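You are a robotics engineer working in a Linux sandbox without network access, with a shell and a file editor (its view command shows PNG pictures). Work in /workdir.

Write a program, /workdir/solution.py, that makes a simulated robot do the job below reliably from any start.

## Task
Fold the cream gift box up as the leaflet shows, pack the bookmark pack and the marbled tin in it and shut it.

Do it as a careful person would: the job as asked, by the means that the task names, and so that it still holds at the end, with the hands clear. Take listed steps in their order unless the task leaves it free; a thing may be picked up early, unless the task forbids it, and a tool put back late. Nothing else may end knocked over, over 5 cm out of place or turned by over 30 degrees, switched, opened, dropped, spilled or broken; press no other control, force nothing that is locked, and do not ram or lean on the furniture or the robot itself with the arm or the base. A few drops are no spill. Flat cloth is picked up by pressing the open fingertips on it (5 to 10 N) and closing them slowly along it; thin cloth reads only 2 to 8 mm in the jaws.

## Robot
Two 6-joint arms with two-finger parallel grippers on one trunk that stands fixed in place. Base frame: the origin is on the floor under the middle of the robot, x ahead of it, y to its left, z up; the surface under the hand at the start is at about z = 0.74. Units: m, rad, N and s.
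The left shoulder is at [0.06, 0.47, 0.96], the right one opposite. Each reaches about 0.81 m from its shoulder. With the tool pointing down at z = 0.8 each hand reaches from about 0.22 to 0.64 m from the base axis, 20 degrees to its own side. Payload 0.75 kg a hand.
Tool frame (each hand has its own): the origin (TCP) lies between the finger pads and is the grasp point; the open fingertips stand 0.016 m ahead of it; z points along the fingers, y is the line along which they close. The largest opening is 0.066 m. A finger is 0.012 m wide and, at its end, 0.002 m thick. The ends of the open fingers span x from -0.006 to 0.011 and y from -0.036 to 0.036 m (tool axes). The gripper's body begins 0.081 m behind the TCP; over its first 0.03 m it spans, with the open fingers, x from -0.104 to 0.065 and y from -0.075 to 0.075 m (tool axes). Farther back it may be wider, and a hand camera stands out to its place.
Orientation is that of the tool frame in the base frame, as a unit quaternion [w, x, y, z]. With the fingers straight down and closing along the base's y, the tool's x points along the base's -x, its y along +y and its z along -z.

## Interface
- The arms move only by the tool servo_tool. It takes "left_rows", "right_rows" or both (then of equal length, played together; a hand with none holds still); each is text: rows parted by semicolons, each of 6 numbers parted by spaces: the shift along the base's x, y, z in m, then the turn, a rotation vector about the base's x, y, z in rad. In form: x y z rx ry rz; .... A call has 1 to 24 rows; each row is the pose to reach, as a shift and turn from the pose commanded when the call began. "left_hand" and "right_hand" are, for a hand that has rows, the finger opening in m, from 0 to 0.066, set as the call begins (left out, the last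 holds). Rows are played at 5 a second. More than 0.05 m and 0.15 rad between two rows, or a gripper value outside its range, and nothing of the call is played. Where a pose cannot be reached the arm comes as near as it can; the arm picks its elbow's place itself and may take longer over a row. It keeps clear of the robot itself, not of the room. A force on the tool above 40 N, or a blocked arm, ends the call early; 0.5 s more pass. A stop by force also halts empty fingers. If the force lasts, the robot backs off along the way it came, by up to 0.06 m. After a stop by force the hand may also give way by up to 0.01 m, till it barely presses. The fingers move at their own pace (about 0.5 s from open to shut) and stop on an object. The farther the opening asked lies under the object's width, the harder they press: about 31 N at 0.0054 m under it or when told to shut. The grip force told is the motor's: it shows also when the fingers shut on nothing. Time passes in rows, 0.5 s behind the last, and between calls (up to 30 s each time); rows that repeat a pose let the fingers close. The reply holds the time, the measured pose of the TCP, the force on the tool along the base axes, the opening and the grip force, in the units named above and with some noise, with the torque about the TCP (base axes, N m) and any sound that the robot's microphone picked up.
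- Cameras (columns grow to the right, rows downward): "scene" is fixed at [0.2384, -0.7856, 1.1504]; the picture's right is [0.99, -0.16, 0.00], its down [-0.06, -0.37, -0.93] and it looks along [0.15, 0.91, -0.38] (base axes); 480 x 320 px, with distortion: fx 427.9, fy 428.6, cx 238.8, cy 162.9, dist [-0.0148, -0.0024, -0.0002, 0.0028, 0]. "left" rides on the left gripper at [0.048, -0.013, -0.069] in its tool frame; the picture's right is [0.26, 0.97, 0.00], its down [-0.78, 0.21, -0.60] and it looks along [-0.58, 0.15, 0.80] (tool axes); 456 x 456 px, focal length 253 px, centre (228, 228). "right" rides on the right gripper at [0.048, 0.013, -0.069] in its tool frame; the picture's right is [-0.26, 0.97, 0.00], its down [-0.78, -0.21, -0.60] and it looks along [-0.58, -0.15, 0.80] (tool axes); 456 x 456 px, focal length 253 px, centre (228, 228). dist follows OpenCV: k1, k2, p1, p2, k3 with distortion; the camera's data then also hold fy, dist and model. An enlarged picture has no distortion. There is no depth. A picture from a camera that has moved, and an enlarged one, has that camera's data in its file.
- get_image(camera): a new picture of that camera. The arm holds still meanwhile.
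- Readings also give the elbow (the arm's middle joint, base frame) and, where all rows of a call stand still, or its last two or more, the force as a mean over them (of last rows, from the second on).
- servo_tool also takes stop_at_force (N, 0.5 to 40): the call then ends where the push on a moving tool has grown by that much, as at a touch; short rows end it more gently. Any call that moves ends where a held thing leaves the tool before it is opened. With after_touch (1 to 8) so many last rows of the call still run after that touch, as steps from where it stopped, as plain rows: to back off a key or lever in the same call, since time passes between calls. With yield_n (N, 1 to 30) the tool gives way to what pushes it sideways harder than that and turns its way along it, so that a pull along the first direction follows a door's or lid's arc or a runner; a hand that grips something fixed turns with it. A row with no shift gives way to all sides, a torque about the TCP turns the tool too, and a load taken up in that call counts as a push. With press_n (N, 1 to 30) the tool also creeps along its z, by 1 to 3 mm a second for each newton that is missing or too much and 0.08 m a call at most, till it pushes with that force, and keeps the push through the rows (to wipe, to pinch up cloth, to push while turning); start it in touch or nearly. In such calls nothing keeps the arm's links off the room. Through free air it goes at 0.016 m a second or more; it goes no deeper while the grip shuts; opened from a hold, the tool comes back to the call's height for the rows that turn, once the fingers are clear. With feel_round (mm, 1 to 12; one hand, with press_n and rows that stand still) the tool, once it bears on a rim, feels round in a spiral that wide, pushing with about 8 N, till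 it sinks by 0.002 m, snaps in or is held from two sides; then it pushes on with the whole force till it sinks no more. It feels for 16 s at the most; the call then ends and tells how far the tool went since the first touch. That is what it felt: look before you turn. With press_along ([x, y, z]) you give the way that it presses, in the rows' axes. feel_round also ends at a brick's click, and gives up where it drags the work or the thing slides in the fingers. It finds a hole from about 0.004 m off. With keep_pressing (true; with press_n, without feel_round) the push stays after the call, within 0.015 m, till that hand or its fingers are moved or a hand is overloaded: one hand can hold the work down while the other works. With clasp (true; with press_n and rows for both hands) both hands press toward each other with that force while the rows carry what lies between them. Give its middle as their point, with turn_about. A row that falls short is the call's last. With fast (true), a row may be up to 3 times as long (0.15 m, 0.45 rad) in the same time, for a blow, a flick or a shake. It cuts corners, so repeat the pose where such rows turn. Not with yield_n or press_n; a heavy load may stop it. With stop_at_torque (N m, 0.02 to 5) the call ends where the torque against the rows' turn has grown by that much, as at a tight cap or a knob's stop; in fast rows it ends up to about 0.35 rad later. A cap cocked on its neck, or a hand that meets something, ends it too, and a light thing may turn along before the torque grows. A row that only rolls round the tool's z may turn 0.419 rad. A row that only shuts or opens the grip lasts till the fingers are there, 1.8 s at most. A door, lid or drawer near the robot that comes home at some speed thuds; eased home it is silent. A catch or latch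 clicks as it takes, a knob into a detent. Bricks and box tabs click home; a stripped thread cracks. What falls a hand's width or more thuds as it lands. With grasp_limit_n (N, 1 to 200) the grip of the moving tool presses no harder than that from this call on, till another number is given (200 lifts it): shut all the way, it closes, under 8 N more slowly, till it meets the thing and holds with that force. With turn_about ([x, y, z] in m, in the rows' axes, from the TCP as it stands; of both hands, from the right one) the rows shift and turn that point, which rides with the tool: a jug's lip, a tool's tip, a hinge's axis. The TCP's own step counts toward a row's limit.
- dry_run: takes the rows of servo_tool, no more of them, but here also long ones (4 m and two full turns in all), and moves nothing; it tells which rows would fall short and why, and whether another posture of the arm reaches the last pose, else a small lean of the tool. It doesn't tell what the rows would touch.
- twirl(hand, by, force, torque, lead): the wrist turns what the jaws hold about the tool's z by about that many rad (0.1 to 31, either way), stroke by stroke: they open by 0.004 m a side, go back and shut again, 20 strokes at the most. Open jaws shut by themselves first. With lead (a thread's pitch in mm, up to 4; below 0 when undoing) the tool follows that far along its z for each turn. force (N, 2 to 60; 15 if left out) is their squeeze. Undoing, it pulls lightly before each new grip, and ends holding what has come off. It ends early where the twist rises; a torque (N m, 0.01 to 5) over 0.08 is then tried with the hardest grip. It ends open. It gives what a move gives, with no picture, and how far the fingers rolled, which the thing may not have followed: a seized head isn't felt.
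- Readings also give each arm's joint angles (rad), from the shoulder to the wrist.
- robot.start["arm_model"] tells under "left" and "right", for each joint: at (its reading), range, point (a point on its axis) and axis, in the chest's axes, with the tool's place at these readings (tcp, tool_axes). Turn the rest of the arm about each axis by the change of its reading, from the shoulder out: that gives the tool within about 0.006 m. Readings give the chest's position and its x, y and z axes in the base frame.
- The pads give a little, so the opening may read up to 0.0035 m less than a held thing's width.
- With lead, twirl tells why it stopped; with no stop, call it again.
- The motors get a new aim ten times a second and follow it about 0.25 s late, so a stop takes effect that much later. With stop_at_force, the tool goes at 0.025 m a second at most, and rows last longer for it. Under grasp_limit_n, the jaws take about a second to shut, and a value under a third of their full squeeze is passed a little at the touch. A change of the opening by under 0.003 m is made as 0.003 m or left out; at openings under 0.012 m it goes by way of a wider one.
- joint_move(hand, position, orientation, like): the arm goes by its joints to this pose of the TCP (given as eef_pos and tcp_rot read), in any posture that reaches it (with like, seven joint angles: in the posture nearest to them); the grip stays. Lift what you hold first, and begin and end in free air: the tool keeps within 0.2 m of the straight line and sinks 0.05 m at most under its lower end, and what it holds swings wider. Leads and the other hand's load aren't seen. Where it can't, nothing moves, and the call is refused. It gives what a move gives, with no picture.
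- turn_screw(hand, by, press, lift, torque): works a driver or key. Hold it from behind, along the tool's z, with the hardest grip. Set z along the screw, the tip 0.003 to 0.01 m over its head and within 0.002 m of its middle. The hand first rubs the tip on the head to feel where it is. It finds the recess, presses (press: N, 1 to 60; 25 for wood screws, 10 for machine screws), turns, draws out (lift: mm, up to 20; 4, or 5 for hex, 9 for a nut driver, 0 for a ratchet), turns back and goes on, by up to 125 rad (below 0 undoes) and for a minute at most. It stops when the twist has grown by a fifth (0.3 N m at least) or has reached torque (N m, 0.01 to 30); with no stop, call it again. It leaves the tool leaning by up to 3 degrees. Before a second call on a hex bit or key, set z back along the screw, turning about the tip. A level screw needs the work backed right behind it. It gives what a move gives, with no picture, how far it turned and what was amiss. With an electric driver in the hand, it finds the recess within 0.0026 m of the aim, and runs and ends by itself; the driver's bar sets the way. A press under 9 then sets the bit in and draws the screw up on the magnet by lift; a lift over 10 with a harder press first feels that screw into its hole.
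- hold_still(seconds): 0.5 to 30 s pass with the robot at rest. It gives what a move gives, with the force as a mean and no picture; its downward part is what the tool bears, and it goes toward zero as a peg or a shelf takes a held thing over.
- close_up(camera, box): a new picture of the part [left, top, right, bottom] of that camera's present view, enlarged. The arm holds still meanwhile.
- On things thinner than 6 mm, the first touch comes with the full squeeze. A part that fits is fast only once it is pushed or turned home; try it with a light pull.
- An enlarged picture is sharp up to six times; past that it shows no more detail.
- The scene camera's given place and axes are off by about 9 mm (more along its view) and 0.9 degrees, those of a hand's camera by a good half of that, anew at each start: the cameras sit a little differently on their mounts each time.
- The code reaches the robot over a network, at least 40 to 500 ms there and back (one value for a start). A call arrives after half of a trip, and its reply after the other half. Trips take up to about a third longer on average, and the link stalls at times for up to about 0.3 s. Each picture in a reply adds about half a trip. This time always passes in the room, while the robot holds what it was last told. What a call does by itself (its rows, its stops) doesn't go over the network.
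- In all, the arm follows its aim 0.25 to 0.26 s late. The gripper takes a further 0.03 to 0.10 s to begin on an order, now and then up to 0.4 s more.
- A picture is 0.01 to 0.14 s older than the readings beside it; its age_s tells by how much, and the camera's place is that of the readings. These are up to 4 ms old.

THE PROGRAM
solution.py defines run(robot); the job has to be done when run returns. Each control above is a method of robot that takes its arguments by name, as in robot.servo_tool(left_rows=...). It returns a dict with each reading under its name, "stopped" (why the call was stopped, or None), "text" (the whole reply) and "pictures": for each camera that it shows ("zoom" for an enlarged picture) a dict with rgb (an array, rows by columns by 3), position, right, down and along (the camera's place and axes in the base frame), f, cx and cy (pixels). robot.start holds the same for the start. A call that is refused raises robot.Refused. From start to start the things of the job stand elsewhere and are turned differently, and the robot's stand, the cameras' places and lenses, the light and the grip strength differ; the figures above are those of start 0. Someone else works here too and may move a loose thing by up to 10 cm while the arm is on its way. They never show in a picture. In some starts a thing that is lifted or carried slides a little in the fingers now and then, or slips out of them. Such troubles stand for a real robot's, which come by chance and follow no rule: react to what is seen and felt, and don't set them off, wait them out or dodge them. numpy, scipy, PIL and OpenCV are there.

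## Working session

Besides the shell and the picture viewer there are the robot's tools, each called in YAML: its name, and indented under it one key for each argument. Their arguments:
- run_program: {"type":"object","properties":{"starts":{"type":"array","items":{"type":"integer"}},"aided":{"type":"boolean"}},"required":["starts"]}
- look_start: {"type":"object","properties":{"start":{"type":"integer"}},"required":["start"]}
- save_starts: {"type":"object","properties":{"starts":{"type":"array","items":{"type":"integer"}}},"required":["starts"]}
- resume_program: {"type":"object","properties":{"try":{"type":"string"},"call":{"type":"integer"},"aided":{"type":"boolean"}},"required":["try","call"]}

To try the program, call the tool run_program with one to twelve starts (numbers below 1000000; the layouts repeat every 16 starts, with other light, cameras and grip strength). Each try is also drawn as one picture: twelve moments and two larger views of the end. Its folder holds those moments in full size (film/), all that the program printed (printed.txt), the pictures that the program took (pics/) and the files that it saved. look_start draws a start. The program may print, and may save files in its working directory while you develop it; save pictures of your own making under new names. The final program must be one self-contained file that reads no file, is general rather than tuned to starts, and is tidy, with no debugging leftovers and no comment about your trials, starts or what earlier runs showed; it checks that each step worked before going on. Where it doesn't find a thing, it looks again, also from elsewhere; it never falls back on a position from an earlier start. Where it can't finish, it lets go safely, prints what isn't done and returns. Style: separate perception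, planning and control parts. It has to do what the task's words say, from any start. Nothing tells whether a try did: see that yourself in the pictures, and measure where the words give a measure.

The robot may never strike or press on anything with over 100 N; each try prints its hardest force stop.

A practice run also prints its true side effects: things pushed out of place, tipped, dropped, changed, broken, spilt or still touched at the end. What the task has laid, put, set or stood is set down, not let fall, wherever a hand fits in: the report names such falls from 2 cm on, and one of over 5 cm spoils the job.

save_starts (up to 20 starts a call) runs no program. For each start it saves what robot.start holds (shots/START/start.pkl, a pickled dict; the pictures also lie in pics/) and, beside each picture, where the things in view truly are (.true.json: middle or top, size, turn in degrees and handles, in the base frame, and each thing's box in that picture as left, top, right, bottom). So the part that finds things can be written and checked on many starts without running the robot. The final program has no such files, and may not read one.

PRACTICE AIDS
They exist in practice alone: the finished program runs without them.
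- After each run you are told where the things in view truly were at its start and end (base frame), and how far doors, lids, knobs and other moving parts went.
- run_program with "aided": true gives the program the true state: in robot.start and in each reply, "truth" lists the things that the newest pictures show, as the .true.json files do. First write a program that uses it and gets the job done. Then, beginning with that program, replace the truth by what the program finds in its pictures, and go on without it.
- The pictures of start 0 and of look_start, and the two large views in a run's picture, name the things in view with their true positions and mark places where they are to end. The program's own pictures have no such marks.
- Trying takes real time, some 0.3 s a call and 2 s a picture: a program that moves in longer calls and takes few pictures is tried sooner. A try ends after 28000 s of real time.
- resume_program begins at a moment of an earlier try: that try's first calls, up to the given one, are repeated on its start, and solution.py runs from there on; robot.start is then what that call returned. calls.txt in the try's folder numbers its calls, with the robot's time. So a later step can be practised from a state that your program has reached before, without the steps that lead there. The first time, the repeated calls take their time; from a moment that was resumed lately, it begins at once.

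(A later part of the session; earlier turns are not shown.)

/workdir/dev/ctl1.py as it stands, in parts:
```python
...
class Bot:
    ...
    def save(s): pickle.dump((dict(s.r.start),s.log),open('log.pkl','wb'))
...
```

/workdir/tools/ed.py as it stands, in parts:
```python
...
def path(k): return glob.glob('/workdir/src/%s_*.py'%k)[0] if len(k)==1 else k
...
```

View /workdir/runs/072_start61/film.png

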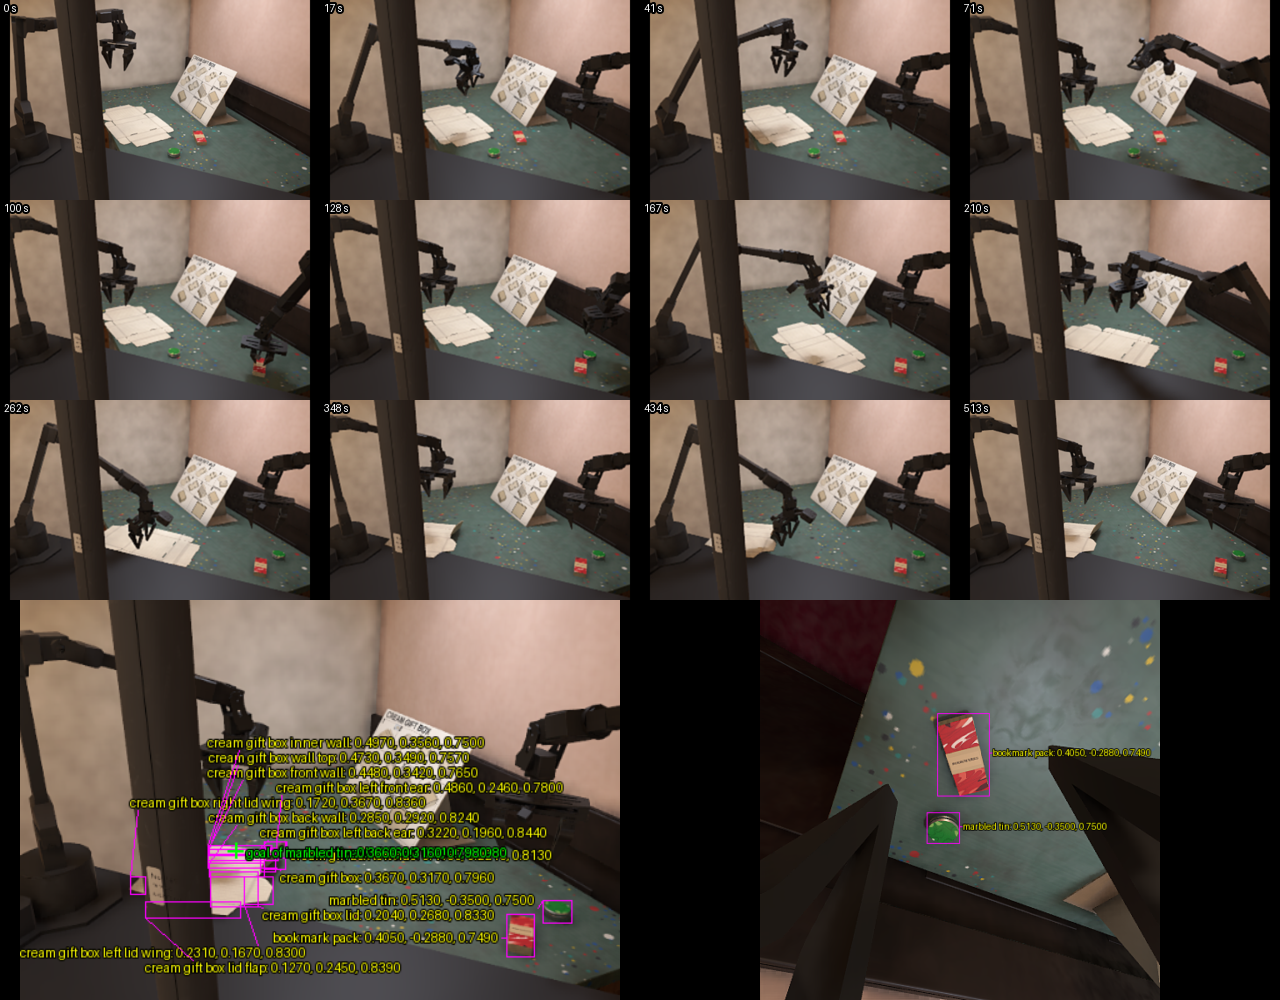

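View /workdir/runs/072_start66/film.png

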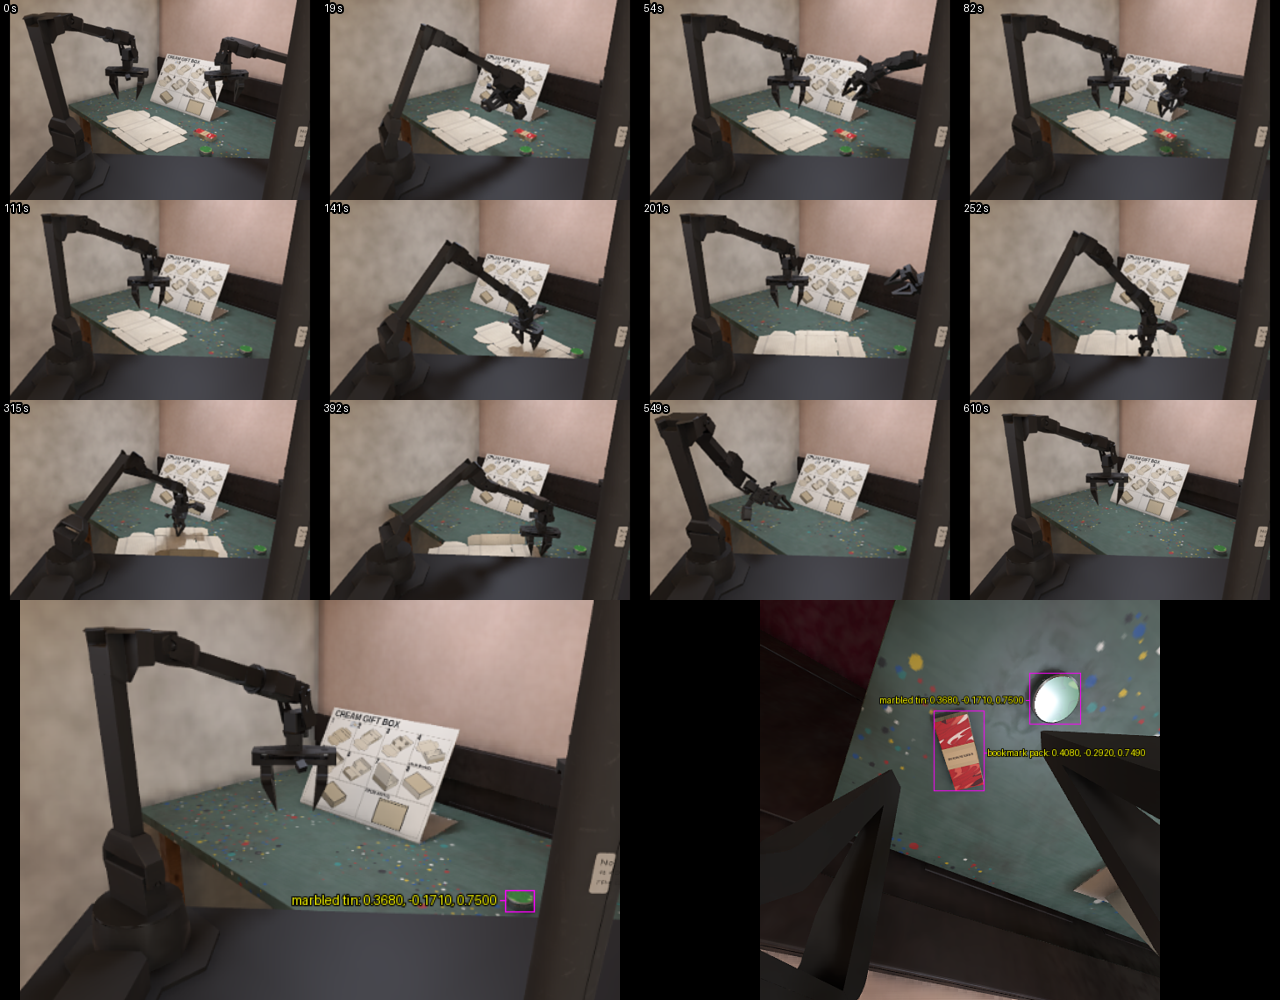

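```bash
cd /workdir && cat src/h_folding.py
```

```text
class Folder(Worker):
    """Folds the box."""

    def fold_up(self, name):
        """Folds a panel up with one hand, in as many goes as it takes to stay up."""
        site = CLAW_SITES[name]
        self.bring(name)
        for _ in range(10):
            self.approach('left', claw_aim(site, 14, 0, WIDE, HOVER), creases=site.creases[:1])
            angle = max(0., sum(self.box[crease] for crease in site.creases))
            claw = next((claw for claw in site.claws if angle < claw.below), None)
            if claw is None:
                return
            if not self.bring(name):
                self._claw(site, claw, angle)
        raise Trouble('the %s does not stay up' % name)

    def _claw(self, site, claw, angle, press=15.5):
        """One finger stands on the card. The other closes on the panel's edge, and the hand rolls."""
        arm = self.arms['left']
        reach, height = site.length * heading(angle)
        inset, upright = min(60 - reach, claw.inset), -2.5 * (angle < 22)
        squeeze, pull = (13, 5) if angle < 12 else (9, 0)
        stance = lambda *state: claw_aim(site, inset, *state)
        trace = lambda aims, opening=None, **settings: self.trace('left', aims, opening, **settings)
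        self.box.expect_between(site.creases[0], angle - 4, 104 if claw.pinch else angle + 40)
        for name, crease in self.box.creases.items():
            if crease.parent in site.creases:
                self.box.expect(name, self.box[name] - 7 * bool(claw.pinch), 2.4 + 3 * bool(claw.pinch))
        trace([stance(upright, WIDE, height + 20)])
        trace([stance(upright, WIDE, *stage) for stage in ((10, 0), (6, 0), (0, 0), (0, press / 2), (0, press))], step=20)
        for upright in upright + np.arange(4.):
            trace([stance(upright, inset + reach, 0, press, pull)], claw.closing, squeeze=squeeze, hold=3)
            if arm.opening < 62:
                break
        standing = arm.opening - reach
        rolls = np.linspace(upright, claw.roll, 1 + int(np.ceil((claw.roll - upright) / 8.2)))[1:]
        trace([stance(roll, max(claw.closing, claw_opening(site.length, height, standing, roll)), 0, press, pull * (roll < 20))
               for roll in rolls])
        if claw.pinch:
            openings = np.linspace(arm.opening, max(7, claw.closing), 5)
            trace([stance(claw.roll, opening, 0, .8 * press) for opening in openings], claw.closing, squeeze=22, hold=5 * claw.pinch)
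            for roll, opening, force in RELEASE:
                if opening > arm.opening + 3:
                    trace([stance(roll, opening, 0, force)], opening, squeeze=FULL_SQUEEZE)
            trace([stance(18, 38, 2), stance(10, 38, 8)], 38)
            trace([stance(8, 50, 10), stance(0, 50, site.length + 15)], 50)
        else:
            narrow, wide = arm.opening, np.clip(arm.opening + 16, 50, WIDE)
            trace([stance(.7 * claw.roll, (narrow + wide) / 2, 1, 3), stance(.5 * claw.roll, wide, 4),
                   stance(.4 * claw.roll, wide, 8), stance(0, wide, .8 * site.length + 20)], wide, squeeze=FULL_SQUEEZE)

    def turn_ears(self, names, hold, peak, enough):
        """Turns ears in, as far as `peak`, till they rest at `enough`. The other hand holds the box."""
        holding = False
        for name in names:
            ear = EARS[name]
            for go in range(4):
                self.approach(ear.hand, ear_aim(ear, self.box[name], HOVER + 5), 40, creases=[name])
                if self.box[name] >= enough - 8 * go:
                    break
                if go == 3:
                    raise Trouble('the %s does not stay in' % name)
                if not holding:
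                    self.hold_down(hold)
                    holding = True
                self._turn_ear(name, peak)
        if holding:
            self.let_go(hold.hand)
            self.park(hold.hand)

    def _turn_ear(self, name, peak, force=1.4):
        ear, start, side = EARS[name], self.box[name], self.box.creases[name].parent
        outward, rest = 30 / np.tan(self.box[side] * DEG), springback(peak) + 6
        trace = lambda aims, opening=None, **settings: self.trace(ear.hand, aims, opening, **settings)
        self.box.expect_between(name, start - 4, rest + 12)
        self.box.unsettle([side], 4)
        trace([ear_aim(ear, start, height, outward + 2) for height in (HOVER + 5, 30)], 30)
        trace([ear_aim(ear, start, 30, outward / 2)], 4, squeeze=25, hold=2)
        trace([ear_aim(ear, angle, 30, outward / 2 * max(0, 1 - angle / 40), force)
               for angle in np.linspace(start, peak - 15, int((peak - start) / 8))[1:]], lead=.8)
        trace([ear_aim(ear, angle, force=force) for angle in (peak - 7, peak)], lead=.8, hold=10)
        trace([ear_aim(ear, rest + (peak - rest) * part, force=force * part) for part in np.linspace(1, 0, 10)[1:]])
        trace([ear_aim(ear, rest, height, outward / 2) for height in (30, 30, HOVER + 5)], 25, squeeze=FULL_SQUEEZE)

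    def roll_front(self):
        """Pushes the front wall up, and folds the inner wall over the ears and down inside."""
        self.approach('right', midline_aim((-150, HOVER + 10), -30), creases=['front'])
        front, rim, inner = (max(0, self.box[crease]) for crease in FRONT_CREASES)
        if rim + inner > 70:
            self._stand_front_up(front)
        else:
            self._fold_front_over(front, rim, inner)
        self.trace('left', [pressing(HOLD_BASE_FROM_BEHIND).raised(6).shifted([0, *shift]) for shift in ((0, 0), (37, 55), (95, 62))])
        self.trace('left', [pressing(HOLD_BACK_WALL).raised(height) for height in (40, 12)], HOLD_BACK_WALL.opening)
        self.press_on(HOLD_BACK_WALL)
        for pose in FOLD_DOWN:
            self.trace('right', [fold_aim(pose)], pose.opening, step=8, turn_step=5.7, lead=.8)

    def _fold_front_over(self, front, rim, inner):
        folding = lambda poses: [fold_aim(pose, front, rim, inner) for pose in poses]
        if front < 20:
            start = [midline_aim(point, -40, push=push) for point, push in SCOOP]
        else:
            start = [folding(FOLD_OVER[0])[0].raised(0).shifted([0, -12, 0])]
        self.travel('right', start[0].raised(35).shifted([0, -6, 0]).at(self.box.spot), 0)
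        self.hold_down(HOLD_BASE_FROM_BEHIND)
        self.trace('right', start, step=12)
        for stage in FOLD_OVER:
            self.trace('right', folding(stage), stage[0].opening, step=13, lead=.8)

    def _stand_front_up(self, front):
        """Raises a front wall whose inner wall is folded over already."""
        angles = np.linspace(min(front, 80), 85, 6)
        outside = wall_aim(angles[0]).shifted([0, -14, 0])
        self.travel('right', outside.raised(40).at(self.box.spot), 44)
        self.hold_down(HOLD_BASE_FROM_BEHIND)
        self.trace('right', [outside.raised(10), outside.raised(4)] + [wall_aim(angle, 1.5) for angle in angles], step=12, lead=.8)

    def pinch_tabs_home(self):
        """Pinches the inner wall to the front wall. Rocking the hand outward lifts the tabs over the
        floor of the box. Once the walls lie together, the tabs are worked down into their slots."""
        arm, height = self.arms['right'], 19
        trace = lambda aims, opening=None, **settings: self.trace('right', aims, opening, lead=0, **settings)
        pinch = lambda lean, force=0.: midline_aim((-58.5, height), lean, 4.75, (0, -force))
        trace([pinch(3, 3)], 0, step=5, hold=5)
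        if arm.opening < 3:
            raise Trouble('the front wall is not between the fingers')
        for _ in range(9):
            if self.tabs_are_home() or height < 8:
                break
            trace([pinch(-np.interp(arm.opening, (9, 16), (5, 15)), 2)], squeeze=FULL_SQUEEZE, turn_step=3.4, hold=3)
            trace([pinch(0, 1)], turn_step=3.4, hold=3)
            if arm.opening < 10 and not self.tabs_are_home():
                trace([pinch(5, 7), pinch(0, 4)], turn_step=2, hold=1)
                height -= 4
                if not self.tabs_are_home():
                    trace([pinch(0, force) for force in (4, 4, 8, 12)], 0, squeeze=14, hold=2)
        height = arm.pose.tip[2] - TABLE
        trace([pinch(0)], hold=1)
        trace([pinch(0)], 24, squeeze=FULL_SQUEEZE, hold=3)
        self.let_go('right')
        self.let_go('left')

    def tabs_are_home(self):
        return self.motion.clicks >= TABS

    def front_stands(self):
        """Looks whether the front wall stands, or how far it has sprung back."""
        for name in FRONT_EARS:
            self.box.expect(name, 86, 2.4)
        self.box.unsettle(('near side', 'far side') + BACK_EARS, 4)
        self.park('left')
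        self.inspect('right', self.box, (0, -70, 25), ['front'], [dict(zip(FRONT_CREASES, state)) for state in FRONT_STATES])
        return self.box['front'] > 80

    def press(self, hold, force):
        self.hold_down(hold, force / 2)
        self.trace(hold.hand, [pressing(hold, force)], hold=5)
        self.let_go(hold.hand)

    def raise_back(self):
        """Lifts the lid by a wing till the back wall stands, so that its crease sets."""
        box = self.box
        trace = lambda aims, opening=None, **settings: self.trace('left', aims, opening, **settings)
        self.approach('left', wing_aim(box['back'], box['lid']).raised(55), 40)
        back, lid = box['back'], box['lid']
        self.hold_down(HOLD_BASE_FROM_FRONT)
        box.expect_between('back', back - 4, 55)
        box.expect_between('lid', lid - 6, lid + 16)
        trace([wing_aim(back, lid).raised(height) for height in (40, 0)], 30, step=15)
        trace([wing_aim(back, lid)], 0, squeeze=12, hold=5)
        trace([wing_aim(angle, lid + angle / 5, 1) for angle in np.linspace(back, 40, 7)[1:]], lead=.8)
        trace([wing_aim(angle, lid + 8, 1) for angle in np.linspace(40, 80, 7)[1:]], lead=.8, hold=10)
        trace([wing_aim(42 + 38 * part, lid + 2 + 6 * part, part) for part in np.linspace(1, 0, 7)[1:]], lead=0)
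        trace([wing_aim(42, lid + 2).raised(height) for height in (0, 0, 50)], 20, squeeze=FULL_SQUEEZE, lead=0)
        self.let_go('right')

    def swing_lid(self):
        """The left hand swings the lid over while the right one holds the box."""
        left = lambda aims: self.trace('left', aims, lead=.8)
        back, lid = self.box['back'], self.box['lid']
        upright = max(22, lid)
        self.travel('left', lid_aim(back, lid, 85, 42, gap=25).at(self.box.spot))
        self.hold_down(HOLD_RIM_LOW, 13)
        left([lid_aim(back, lid, 85, 42, gap=5)]
             + [lid_aim(back + (82 - back) * part, lid + (upright - lid) * part, 85 + 3 * part, 42, 1.2 * part)
                for part in np.linspace(0, 1, 8)])
        left([lid_aim(82 + 8 * min(1, 3 * part), max(upright, 22 + 28 * part), 88 - 36 * part, 42 - 7 * part, 1.5 + 1.5 * part)
              for part in np.linspace(0, 1, 8)[1:]])
        left([lid_aim(90, 54, 55, 35, 3), lid_aim(90, 58, 59, 35, 3), lowering_aim(151, 2.5)])
        self.trace('right', [midline_aim((-55, height), -50) for height in (52, 57)], hold=1)
        self.trace('right', [midline_aim((-100, 62), -50)])

    def catch_lid(self, slope):
        """The left hand comes down on a lid that stands ajar."""
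        self.travel('right', (BEFORE_FLAP if slope < LOW_LID else BEFORE_RIM).at(self.box.spot), 0)
        self.travel('left', lowering_aim(slope - 3, 0).shifted([0, 12, 25]).at(self.box.spot))
        self.trace('left', [lowering_aim(slope - 3, 0).shifted([0, 6, 6]), lowering_aim(max(slope, 151), 0)], step=10)

    def tuck_flap(self):
        """The right hand guides the flap in behind the front wall as the left one lowers the lid."""
        flap = min(self.box['flap'], 55)
        tucking = lambda slope, angle: flap_aim(slope, angle, force=(angle - flap) / 14)
        self.trace('right', [BEFORE_FLAP, flap_aim(150, flap, 16)])
        self.trace('right', [tucking(149, angle) for angle in np.linspace(flap, 77, 4)], lead=.8)
        self.arms['left'].trim *= 0
        for stage in TUCK_IN:
            self.motion.move({'left': [lowering_aim(slope).at(self.box.spot) for slope, _ in stage],
                              'right': [tucking(*state).at(self.box.spot) for state in stage]}, lead=.6)

    def press_lid_home(self):
        """The left hand presses the lid down. If the flap stands on the rim, the right one nudges it off."""
        arm = self.arms['left']
        self.trace('right', [midline_aim((-70, 60), -40)])
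        self.trace('left', [lowering_aim(171)], hold=1)
        if arm.pose.tip[2] - arm.goal.tip[2] > 4.5:
            self.trace('left', [lowering_aim(163, 2)])
            self.trace('right', [midline_aim((y, 60), -40, push=(4, 0)) for y in (-56, -50, -44)], step=6)
            self.trace('left', [lowering_aim(168)])
        self.trace('right', [midline_aim(point, -40) for point in ((-75, 64), (-110, 80))])
        self.trace('left', [lowering_aim(slope, 5) for slope in (174, 177, 179)], hold=3)
        self.motion.move({'left': [arm.goal.raised(10), arm.goal.raised(40).shifted([0, 20, 0]), arm.goal.raised(90).shifted([0, 40, 0])]})

    def lid_gap(self):
        """Looks by how many degrees the lid stands open."""
        self.park('left')
        for crease, angle in zip(LID_CREASES, LID_STATES[2]):
            self.box.expect(crease, angle, 5)
        self.inspect('right', self.box, (0, 0, 45), ['back', 'lid'], [dict(zip(LID_CREASES, state)) for state in LID_STATES], 36)
        return 180 - self.box['back'] - self.box['lid']


class Packer(Folder):
    """Puts the items into the box."""

    def find(self, item):
        """Looks where an item was last seen, and then all over the table."""
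        try:
            self.inspect('right', item)
        except Trouble:
            if not self.watch.search_item(item, self.scan('right', SEARCH_PLACES)):
                raise Trouble('the %s is not to be found' % item.name)
        item.level = CARD * is_in_box(item, self.box)

    def clear_away(self, item):
        goal = parking_spot(item, self.watch.ground, self.watch.others(item))
        self.slide(item, lambda: item_stroke(item, goal, self.watch.ground),
                   lambda: np.linalg.norm(goal[:2] - item.spot[:2]) < 25)

    def is_packed(self, item):
        self.find(item)
        if item.level and not self.watch.look('right', self.box, (NEAR, MOVED)):
            self.inspect('right', self.box)
        return is_packed(item, self.box, self.watch.items)

    def pack(self, item):
        """Takes an item from where it lies and sets it down in its part of the box."""
        place = room_for(item, self.box, self.watch.items).mean(0)
        plan = lambda: packing_moves(item, self.box, place, self.watch.ground, self.watch.others(item))
        if plan() is None and not item.level:
            self.clear_away(item)
        take, put, yaw = plan() or (None,) * 3
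        if take is None:
            raise Trouble('the %s cannot be taken where it lies' % item.name)
        self.approach('right', take.raised(HOVER), thing=item)
        self.trace('right', [take.raised(height) for height in (45, 25)], thing=item, lead=.8)
        self.trace('right', [take], thing=item, step=12, lead=0)
        self.trace('right', [take], 0, item, squeeze=16, hold=6, lead=0)
        try:
            self._carry(item, take.at(item.spot), put.at(self.box.spot))
            self._look_past(item, put)
            slip = self.watch.slip_in_hand('right', item, self.box.spot[2] + yaw, put.tip[2] - CARD)
            self._set_down(put.shifted(-slip @ frame_of(self.box.spot)[0]), self.box)
        except Trouble:
            if self._holds(item):
                self._carry(item, self.arms['right'].goal, take.at(item.spot))
                self._set_down(take, item)
            else:
                item.values[:2] = self.arms['right'].pose.tip[:2]
            raise
        item.values[:], item.level = [*to_world(self.box.spot, [*place, 0])[0, :2], wrapped(self.box.spot[2] + yaw)], CARD

    def _holds(self, item):
        return abs(self.arms['right'].opening - item.width) < 6

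    def _carry(self, item, start, end):
        """Takes the item in the hand from the aim `start` to just over the aim `end`."""
        start, end = (goal.raised(TABLE + CLEARANCE - goal.tip[2]) for goal in (start, end))
        for path in ([start], swing('right', start, end, .14)):
            if self._holds(item):
                self.motion.move({'right': path}, step=45, carrying=True)
        if not self._holds(item):
            raise Trouble('the %s is not in the hand' % item.name)

    def _look_past(self, item, put):
        """Looks how the box lies under the item in the hand."""
        for height in (0, 70):
            if height:
                self.trace('right', [put.raised(CLEARANCE + height)], carrying=True)
            if self.watch.look('right', self.box, (NEAR, MOVED), item):
                return
        raise Trouble('the box does not show')

    def _set_down(self, goal, thing):
        """Lowers the item in the hand to an aim in the frame of `thing`, and lets it go."""
        trace = lambda aims, opening=None, **settings: self.trace('right', aims, opening, thing, **settings)
        trace([goal.raised(height) for height in (CLEARANCE - goal.tip[2], 35)], lead=.8, carrying=True)
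        trace([goal.raised(12), goal.raised(-1)], step=12, lead=0, carrying=True)
        trace([goal, goal, goal.raised(HOVER + 10)], self.arms['right'].opening + 12, squeeze=FULL_SQUEEZE, lead=0)
```

```bash
cd /workdir && ls runs/072_start61 runs/072_start61/film; ls runs/072_start61/pics | wc -l; sed -n 150,215p runs/072_start61/calls.txt | cut -c1-260
```

```text
runs/072_start61:
calls.txt
film
film.png
pics
printed.txt
solution.py

runs/072_start61/film:
00_0s.png
01_17s.png
02_41s.png
03_71s.png
04_100s.png
05_128s.png
06_167s.png
07_210s.png
08_262s.png
09_348s.png
10_434s.png
11_513s.png
136
150 262.5 s get_image
151 264.5 s servo_tool
152 266.5 s servo_tool
153 268.6 s servo_tool
154 270.7 s servo_tool
155 272.9 s servo_tool
156 274.1 s servo_tool
157 275.5 s servo_tool
158 275.8 s get_image
159 277.5 s servo_tool
160 279.5 s servo_tool
161 281.1 s servo_tool
162 283.1 s servo_tool
163 285.6 s servo_tool
164 286.8 s servo_tool
165 288.2 s servo_tool
166 288.5 s get_image
167 290.2 s servo_tool
168 292.4 s servo_tool
169 294.3 s servo_tool
170 296.3 s servo_tool
171 297.4 s servo_tool
172 298.5 s servo_tool
173 301.0 s servo_tool
174 302.2 s servo_tool
175 304.4 s servo_tool
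176 305.9 s servo_tool
177 307.1 s servo_tool
178 308.5 s servo_tool
179 310.7 s servo_tool
180 312.2 s servo_tool
181 312.5 s get_image
182 314.8 s servo_tool
183 316.2 s servo_tool
184 316.6 s get_image
185 321.3 s servo_tool
186 323.0 s servo_tool
187 323.3 s get_image
188 329.0 s servo_tool
189 330.6 s servo_tool
190 330.9 s get_image
191 339.6 s servo_tool
192 341.0 s servo_tool
193 341.3 s get_image
194 348.4 s servo_tool
195 349.9 s servo_tool
196 351.9 s servo_tool
197 353.4 s servo_tool
198 353.6 s get_image
199 356.0 s servo_tool
200 357.4 s servo_tool
201 357.7 s get_image
202 362.4 s servo_tool
203 363.8 s servo_tool
204 364.1 s get_image
205 369.6 s servo_tool
206 371.1 s servo_tool
207 371.4 s get_image
208 379.9 s servo_tool
209 381.3 s servo_tool
210 381.6 s get_image
211 388.2 s servo_tool
212 389.6 s servo_tool
213 391.8 s servo_tool
214 393.3 s servo_tool
215 393.6 s get_image
```

```bash
cd /workdir && cat src/g_skills.py src/f_watch.py
```

```text
# ======================================================================================
# Skills
# ======================================================================================

# Which way each joint turns as a hand arrives at its viewpoints, so that its friction shows.
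ARRIVALS = np.array([(1, 1, 1, 1, 1, 1), (-1, -1, -1, -1, -1, -1), (1, -1, 1, -1, 1, -1), (-1, 1, -1, 1, -1, 1)])
HOVER = 70.
CLEARANCE = 75.  # of the fingertips over the table while they carry an item


class Worker:
    """Gets the hands about, looks at things, and slides them over the table."""

    def __init__(self, robot):
        self.motion = Motion(robot)
        self.watch = Watch(self.motion)
        self.arms, self.box = self.motion.arms, self.watch.box

    @property
    def floor(self):
        """The height above which a hand is clear of all the things."""
        return TABLE + max(self.box.corners()[:, 2].max() + 22, 60)

    def travel(self, hand, goal, opening=WIDE):
        self.motion.travel(hand, goal, self.floor, opening)

    def trace(self, hand, aims, opening=None, thing=None, **settings):
        """Moves a hand through aims that are given in the frame of the box, or of `thing`."""
        thing = thing or self.box
        thing.doubts[:3] = np.maximum(thing.doubts[:3], TOUCHED)
        self.motion.move({hand: [goal.at(thing.spot) for goal in aims]}, {hand: opening}, **settings)

    def park(self, hand):
        if np.linalg.norm(self.arms[hand].goal.tip - parked(hand).tip) > 5:
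            self.travel(hand, parked(hand))

    def viewpoints(self, hand, target, distances, count, near=None, slant=0.):
        return viewpoints(hand, target, distances, count, self.floor, self.watch.ground,
                          self.arms[OTHER_HAND[hand]].balls(), near, slant)

    def calibrate(self, hand, count):
        """Looks at the flat blank from several sides. Tells how many of the pictures showed it."""
        self.park(OTHER_HAND[hand])
        sightings = 0
        goals = self.viewpoints(hand, to_world(self.box.spot, BLANK_MIDDLE)[0], (340, 260, 480), count)
        for goal, signs in zip(goals, itertools.cycle(ARRIVALS)):
            self.motion.travel(hand, goal, self.floor + 50, WIDE, signs)
            sightings += self.watch.sight_blank(self.watch.shoot(hand))
        return sightings

    def scan(self, hand, places=((300, 220), (520, 220))):
        """Pictures of places on the table, to a hand's own side."""
        side, shots = np.sign(SHOULDER[hand][1]), []
        self.park(OTHER_HAND[hand])
        for x, y in places:
            goal, = self.viewpoints(hand, np.array([x, side * y, TABLE]), (380, 450), 1)
            self.travel(hand, goal)
            shots.append(self.watch.shoot(hand))
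        return shots

    def inspect(self, hand, thing, target=(0, 0, 0), creases=(), guesses=({},), slant=0.):
        """Finds a thing from a distance, from as many viewpoints as it takes to see it and to
        make out the angles of `creases`."""
        goals = self.viewpoints(hand, to_world(thing.spot, target)[0], (280, 340, 420), 4, self.arms[hand].goal, slant)
        for k, goal in enumerate(goals):
            self.travel(hand, goal)
            searches = (NEAR, MOVED, LOST) if k and thing.creases else (NEAR, MOVED)
            if self.watch.look(hand, thing, searches, guesses=guesses) and all(map(thing.is_sure_of, creases)):
                return
        raise Trouble('the %s cannot be made out' % thing.name)

    def approach(self, hand, hover, opening=WIDE, thing=None, creases=()):
        """Brings a hand to an aim over the box, or over `thing`, and looks how that lies."""
        thing = thing or self.box
        goal = hover.at(thing.spot)
        if not self.arms[OTHER_HAND[hand]].goal.force.any():
            self.park(OTHER_HAND[hand])
        self.travel(hand, goal, opening)
        seen = self.watch.look(hand, thing) and all(map(thing.is_sure_of, creases))
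        if not seen:
            self.inspect(hand, thing, hover.tip * [.7, .7, 0], creases)
        if np.linalg.norm(hover.at(thing.spot).tip - goal.tip) > 25:
            raise Trouble('the %s has moved' % thing.name)
        if not seen:
            self.travel(hand, hover.at(thing.spot), opening)

    def hold_down(self, hold, force=12.):
        self.travel(hold.hand, pressing(hold).raised(12).at(self.box.spot), hold.opening)
        self.press_on(hold, force)

    def press_on(self, hold, force=12.):
        self.trace(hold.hand, [pressing(hold).raised(5), pressing(hold), pressing(hold, force / 2), pressing(hold, force)])

    def let_go(self, hand):
        self.motion.rise(hand, self.floor - TABLE)

    def slide(self, thing, next_stroke, has_arrived):
        """Presses on a thing and slides it, stroke by stroke."""
        for _ in range(9):
            if has_arrived():
                return
            holds, spots = next_stroke()
            if not len(spots):
                raise Trouble('no hand can slide the %s' % thing.name)
            first = holds[0]
            self.approach(first.hand, pressing(first).raised(HOVER), thing=thing)
            for hold in holds[1:]:
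                self.travel(hold.hand, pressing(hold).raised(HOVER).at(thing.spot))
            self._stroke(thing, holds, spots)
            if not self.watch.look(first.hand, thing):
                self.park(OTHER_HAND[first.hand])
                self.inspect(first.hand, thing)
            for hold in holds[1:]:
                self.park(hold.hand)
        raise Trouble('the %s does not slide' % thing.name)

    def bring(self, name):
        """Slides the box to where the next piece of work can be done. Tells whether it had to."""
        box, ground = self.box, self.watch.ground
        stations = list(STATIONS.values())[list(STATIONS).index(name):]
        if stations[0].suits(box, ground):
            return False
        goal = best_spot(stations[:5], box, ground)
        at_goal = lambda: np.linalg.norm(goal[:2] - box.spot[:2]) < 8 and abs(wrapped(goal[2] - box.spot[2])) <= SLIGHT_TURN
        if at_goal():
            return False
        self.slide(box, lambda: box_stroke(box, goal, ground, self.watch.others(box)),
                   lambda: at_goal() or stations[0].suits(box, ground, 6))
        return True

    def _stroke(self, thing, holds, spots, force=5.):
        over = lambda spot, stages: {hold.hand: [pressing(hold, press).raised(height).at(spot) for height, press in stages]
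                                     for hold in holds}
        self.motion.move(over(thing.spot, [(7, 0), (0, 0), (0, force)]), {hold.hand: hold.opening for hold in holds}, step=25)
        thing.doubts[:3] = TOUCHED
        paths = {hold.hand: dragging(hold, np.vstack([thing.spot, spots]), force) for hold in holds}
        self.motion.move(paths, step=22, turn_step=4, lead=.8)
        self.motion.move({hand: path[-1:] for hand, path in paths.items()}, hold=1, lead=0)
        thing.values[:3] = spots[-1]
        self.motion.move(over(spots[-1], [(0, 0), (12, 0)]))
        self.motion.move(over(spots[-1], [(HOVER + 30, 0)]), {hold.hand: WIDE for hold in holds})


# ======================================================================================
# Keeping track of the things
# ======================================================================================

Shot = namedtuple('Shot', 'hand picture joints opening other_arm')
OTHER_HAND = {'left': 'right', 'right': 'left'}

# How far off, and by how much turned, a thing is searched for.
NEAR, MOVED, LOST = (15, 6), (130, 45), (200, 180)
# How far the spot of a thing may be off.
AT_REST, TOUCHED = np.array([3., 3., 1.]), np.array([8., 8., 3.])


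class Watch:
    """Takes pictures, and keeps track of where the things are and how far the box is folded."""

    def __init__(self, motion):
        self.motion, self.arms = motion, motion.arms
        self.box, self.items = make_box(), [make_pack(), make_tin()]
        self.known, self.ground = [self.box], None
        self.calibration = Calibration({hand: arm.eye for hand, arm in self.arms.items()})
        pictures = motion.robot.start['pictures']
        self.survey = [self._shot(hand, pictures[hand]) for hand in HANDS]

    def _shot(self, hand, picture):
        arm = self.arms[hand]
        return Shot(hand, picture, arm.eye.joints_of(stated_camera(picture)), arm.opening,
                    self.arms[OTHER_HAND[hand]].balls())

    def shoot(self, hand):
        return self._shot(hand, self.motion.call('get_image', camera=hand)['pictures'][hand])

    def view(self, shot, thing=None):
        eye = self.arms[shot.hand].eye
        view = View(shot.picture, eye.camera(shot.joints), thing)
        view.hide_fingers(*eye.tool(shot.joints), shot.opening)
        view.hide_balls(*shot.other_arm)
        return view

    def others(self, thing):
        return [other for other in self.known if other is not thing]

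    def search_blank(self):
        """Finds the blank roughly, anywhere in the scene or the latest pictures of the survey."""
        picture = self.motion.call('get_image', camera='scene')['pictures']['scene']
        views = [View(picture, stated_camera(picture), self.box)] + [self.view(shot, self.box) for shot in self.survey[-4:]]
        for arm in self.arms.values():
            views[0].hide_balls(*arm.balls())
        self.box.values[:3] = search_spot(self.box, np.r_[440, 100, 0, self.box.values[3:]], views, 270, 180, 18)

    def sight_blank(self, shot):
        """Learns from a picture of the flat blank where the hand truly is. Tells whether it showed."""
        eye = self.arms[shot.hand].eye
        self.survey.append(shot)
        eye.camera_place = camera_by_fingers([s.picture for s in self.survey if s.hand == shot.hand], eye.mount)
        view = self.view(shot, self.box)
        view.camera = search_camera(self.box, view, 12 if self.calibration.count(shot.hand) < 2 else 6)
        self.box.doubts[:3] = .01
        fit = refine(self.box, self.box.values, view, UNCALIBRATED, (12, 8, 6, 4, 3, 2, 2))
        self.box.doubts[:3] = AT_REST
        if quality(fit) < .6:
            return False
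        self.calibration.add(shot.hand, shot.joints, fit)
        self.box.values[:3], eye.bias = self.calibration.spots[-1], np.zeros(3)
        return True

    def search_item(self, item, shots):
        """Finds an item anywhere in some pictures. Tells whether it showed."""
        views, others = [self.view(shot, item) for shot in shots], self.others(item)
        item.level, item.doubts[:] = 0., 100
        item.values[:] = search_spot(item, np.array([440., -60., 0.]), views, 330, 180, 9, others)
        best = max((locate(item, view, 20, 20, others) for view in views), key=quality)
        return self._adopt(item, best)

    def map_table(self):
        self.ground = TableMap([(self.view(shot), self.known) for shot in self.survey], self.known)

    def look(self, hand, thing, searches=(NEAR,), load=None, guesses=({},)):
        """Fits a thing to a new picture, searching as widely as need be. Tells whether it showed.
        `load` is an item in the hand. Each of the `guesses` gives angles that creases may have."""
        shot = self.shoot(hand)
        view = self.view(shot, thing)
        if load:
            pose = self.arms[hand].pose
            ends = np.outer(np.linspace(-.5, .5, 5), (load.length - load.width) * pose.turn[:, 0])
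            view.hide_balls(pose.tcp + ends, np.full(5, .75 * load.width))
        for span, turn_span in searches:
            fits = [locate(thing.supposing(guess, (span, turn_span) != NEAR), view, span,
                           turn_span * (1 if thing.creases else 3), self.others(thing)) for guess in guesses]
            fit = max(fits, key=quality)
            if self._adopt(thing, fit):
                self.arms[hand].eye.settle(shot.joints, fit.camera)
                return True
        return False

    def slip_in_hand(self, hand, item, yaw, grip_height):
        """Looks by how much an item in the hand lies off the middle of the fingers."""
        tip, held = self.arms[hand].pose.tip, copy.copy(item)
        held.values, held.doubts, held.level = np.r_[tip[:2], yaw], np.full(3, 100.), tip[2] - TABLE - grip_height
        view = self.view(self.shoot(hand), held)
        view.shrink(3)
        fit = locate(held, view, 18, 6, self.others(item))
        slip = fit.values - fit.camera.position + view.camera.position - tip
        return slip * [1, 1, 0] * (quality(fit) > .4)

    def _adopt(self, thing, fit):
        if quality(fit) < thing.least_quality:
            return False
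        thing.values = fit.values
        thing.doubts = np.maximum(fit.doubts, np.r_[AT_REST, np.where(fit.values[3:] > 3, 2, .5)])
        if thing not in self.known:
            self.known.append(thing)
        return True
```

```bash
cd /workdir && cat > tools/pv.py <<'EOF'
import sys,glob,os
from PIL import Image,ImageDraw
# usage: pv.py RUN n n n ... (picture numbers)  -> tmp/pv.png
run=glob.glob('/workdir/runs/'+sys.argv[1])[0]
fs=sorted(glob.glob(run+'/pics/*.png'))
sel=[]
for a in sys.argv[2:]:
    if '-' in a:
        i,j=map(int,a.split('-')); sel+=fs[i:j+1]
    else: sel.append(fs[int(a)])
n=len(sel); c=4 if n>6 else 3; s=320 if n>6 else 420
W=Image.new('RGB',(c*s,((n+c-1)//c)*s))
for k,f in enumerate(sel):
    im=Image.open(f).convert('RGB'); im.thumbnail((s,s)); ImageDraw.Draw(im).text((3,3),'%d %s'%(fs.index(f),os.path.basename(f)),fill=(255,255,0))
    W.paste(im,((k%c)*s,(k//c)*s))
W.save('/workdir/tmp/pv.png')
EOF
ls runs/072_start61/pics/*.png | xargs -n1 basename | tr '\n' ' '; grep -n get_image runs/072_start61/calls.txt | awk '{print $1}' | cut -d: -f2 | tr '\n' ' '; python3 tools/pv.py 072_start61 36-47
```

```text
000_left.png 000_right.png 000_scene.png 001_scene.png 008_left.png 012_left.png 015_left.png 020_left.png 023_left.png 027_left.png 030_left.png 037_right.png 041_right.png 045_right.png 049_right.png 053_right.png 057_right.png 060_right.png 065_right.png 072_right.png 076_right.png 084_right.png 088_right.png 092_right.png 099_right.png 102_right.png 108_left.png 115_left.png 119_left.png 122_left.png 131_left.png 137_left.png 144_left.png 150_right.png 153_right.png 157_right.png 162_left.png 166_left.png 169_left.png 173_left.png 182_left.png 190_left.png 199_left.png 216_left.png 219_left.png 222_left.png 226_left.png 229_left.png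 235_left.png 238_left.png 241_left.png 245_left.png 248_left.png 254_left.png 257_left.png 260_left.png 264_left.png 267_left.png 273_left.png 276_left.png 279_left.png 282_left.png 286_left.png 291_left.png 294_left.png 297_left.png 301_left.png 304_left.png 1 6 9 12 15 18 21 24 29 32 35 38 41 44 47 50 56 59 66 69 72 78 81 86 92 95 98 106 111 117 122 125 128 133 136 139 142 150 158 166 181 184 187 190 193 198 201 204 207 210 215 218 221 224 227 232 235 238 241 244 249 252 255 258 261 
```

View /workdir/tmp/pv.png

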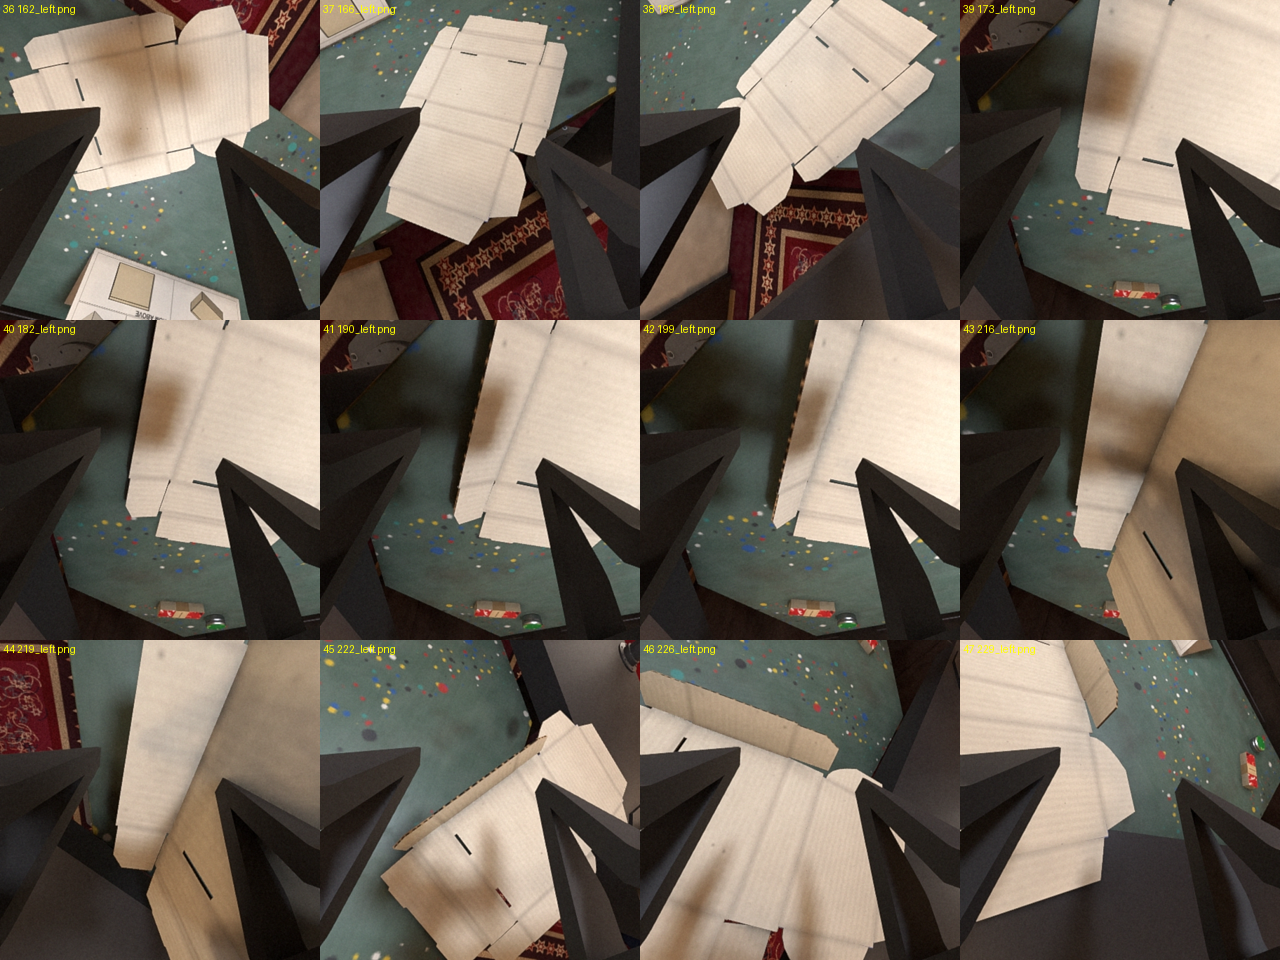

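```bash
cd /workdir && ls runs/072_start66/pics/*.png | xargs -n1 basename | cat -n | awk '{printf "%d:%s ", $1-1,$2}'; echo; grep get_image runs/072_start66/calls.txt | awk '{printf "%s@%s ", $1,$2}'; python3 tools/pv.py 072_start66 16-31
```

```text
0:000_left.png 1:000_right.png 2:000_scene.png 3:001_scene.png 4:007_left.png 5:011_left.png 6:015_left.png 7:019_left.png 8:022_left.png 9:026_left.png 10:029_left.png 11:036_right.png 12:040_right.png 13:044_right.png 14:048_right.png 15:052_right.png 16:055_right.png 17:059_right.png 18:063_right.png 19:070_right.png 20:074_right.png 21:082_right.png 22:086_right.png 23:089_right.png 24:093_right.png 25:096_right.png 26:102_left.png 27:110_left.png 28:113_left.png 29:117_left.png 30:126_left.png 31:132_left.png 32:141_left.png 33:149_right.png 34:152_right.png 35:156_right.png 36:161_left.png 37:165_left.png 38:168_left.png 39:172_left.png 40:180_left.png 41:189_left.png 42:198_left.png 43:214_left.png 44:217_left.png 45:226_left.png 46:234_left.png 47:243_left.png 48:252_left.png 49:260_left.png 50:263_left.png 51:282_left.png 52:285_left.png 53:288_left.png 54:299_left.png 55:302_left.png 56:307_left.png 57:316_left.png 58:319_left.png 59:322_left.png 60:326_left.png 61:329_left.png 62:334_left.png 63:338_left.png 64:341_left.png 65:344_left.png 66:348_left.png 67:353_left.png 68:356_left.png 69:359_left.png 70:363_left.png 71:366_left.png 72:371_left.png 73:374_left.png 74:378_left.png 75:381_left.png 76:384_left.png 77:389_left.png 78:393_left.png 79:396_left.png 80:399_left.png 81:402_left.png 
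1@0.1 6@10.0 9@15.1 12@20.9 15@24.7 18@28.9 21@32.9 24@35.8 29@43.3 32@50.5 35@55.1 38@59.5 41@65.7 44@70.0 47@73.1 50@83.2 56@93.4 59@96.8 66@109.4 69@112.5 72@115.9 75@119.3 78@124.0 83@132.1 89@142.7 92@146.8 95@152.4 103@164.5 108@171.3 116@181.4 123@191.7 126@196.1 129@203.2 134@211.6 137@215.8 140@222.8 143@227.4 151@237.7 159@249.2 167@260.5 181@282.3 184@286.4 192@297.7 200@309.5 208@321.7 216@333.4 224@345.4 227@349.1 244@374.3 247@379.1 250@382.8 260@398.7 263@402.4 268@410.9 276@422.1 279@425.9 282@432.1 285@442.6 288@450.8 293@462.6 296@466.4 299@472.1 302@482.3 305@490.0 310@501.4 313@505.2 316@511.1 319@521.5 322@528.7 327@539.7 330@543.5 333@548.8 336@558.5 339@565.6 344@576.6 347@580.4 350@585.8 353@595.4 356@602.5 
```

View /workdir/tmp/pv.png

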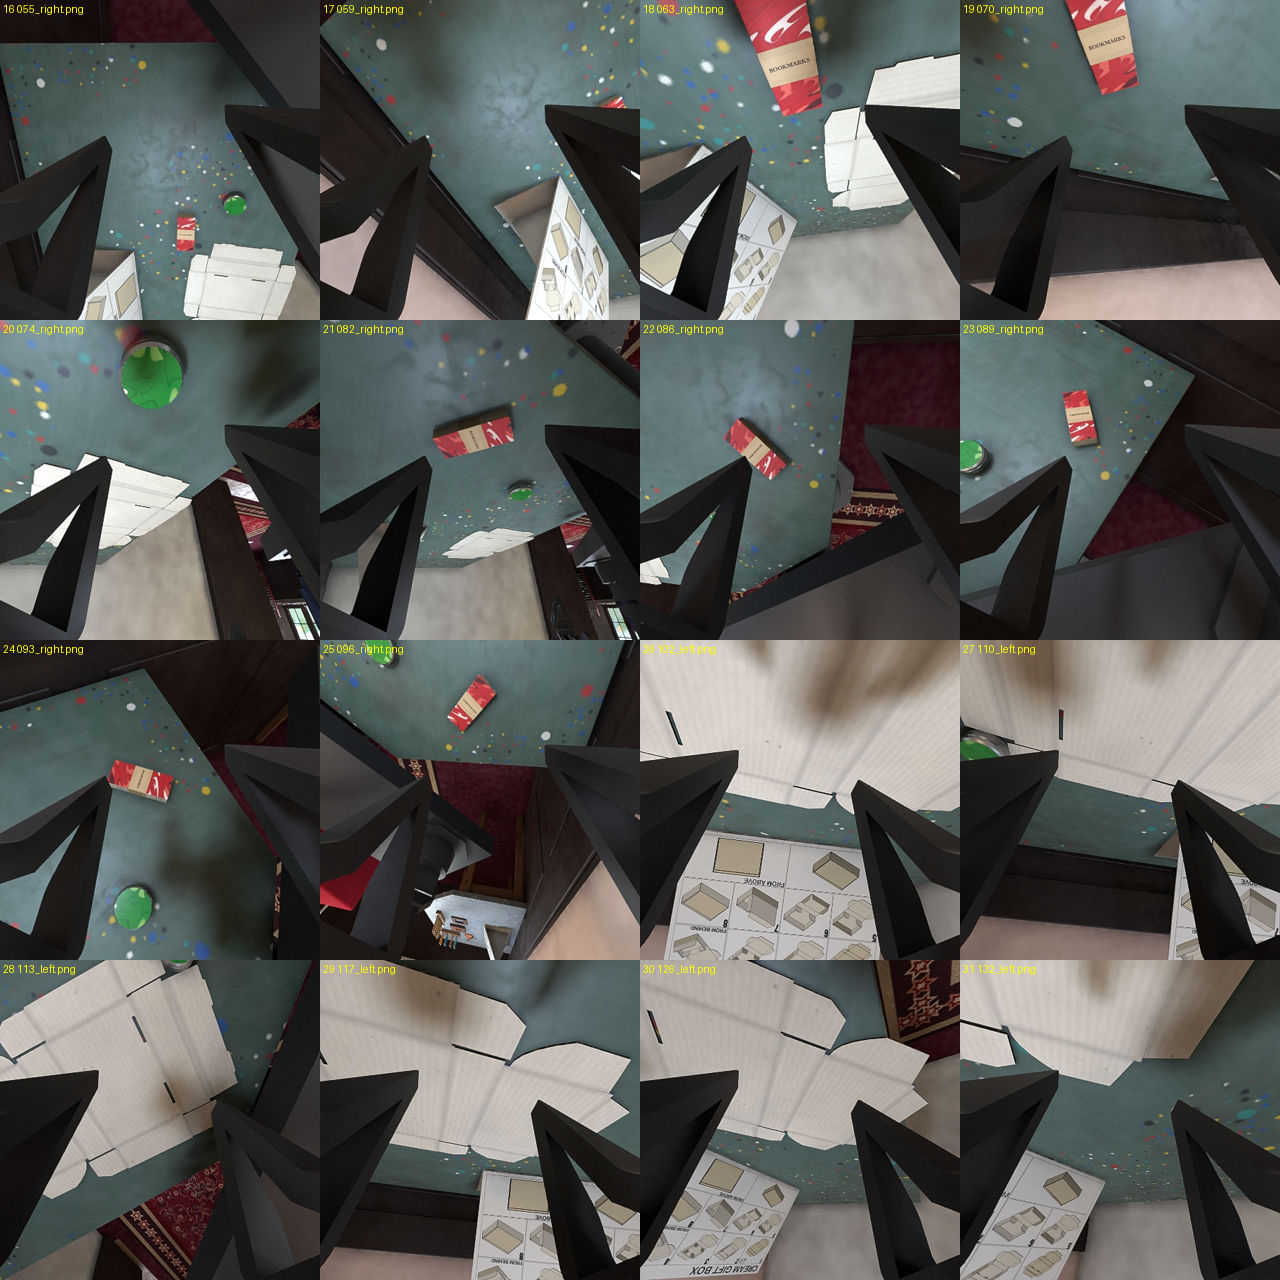

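```bash
cd /workdir && python3 tools/pv.py 072_start66 43-58
```

```text
(no output)
```

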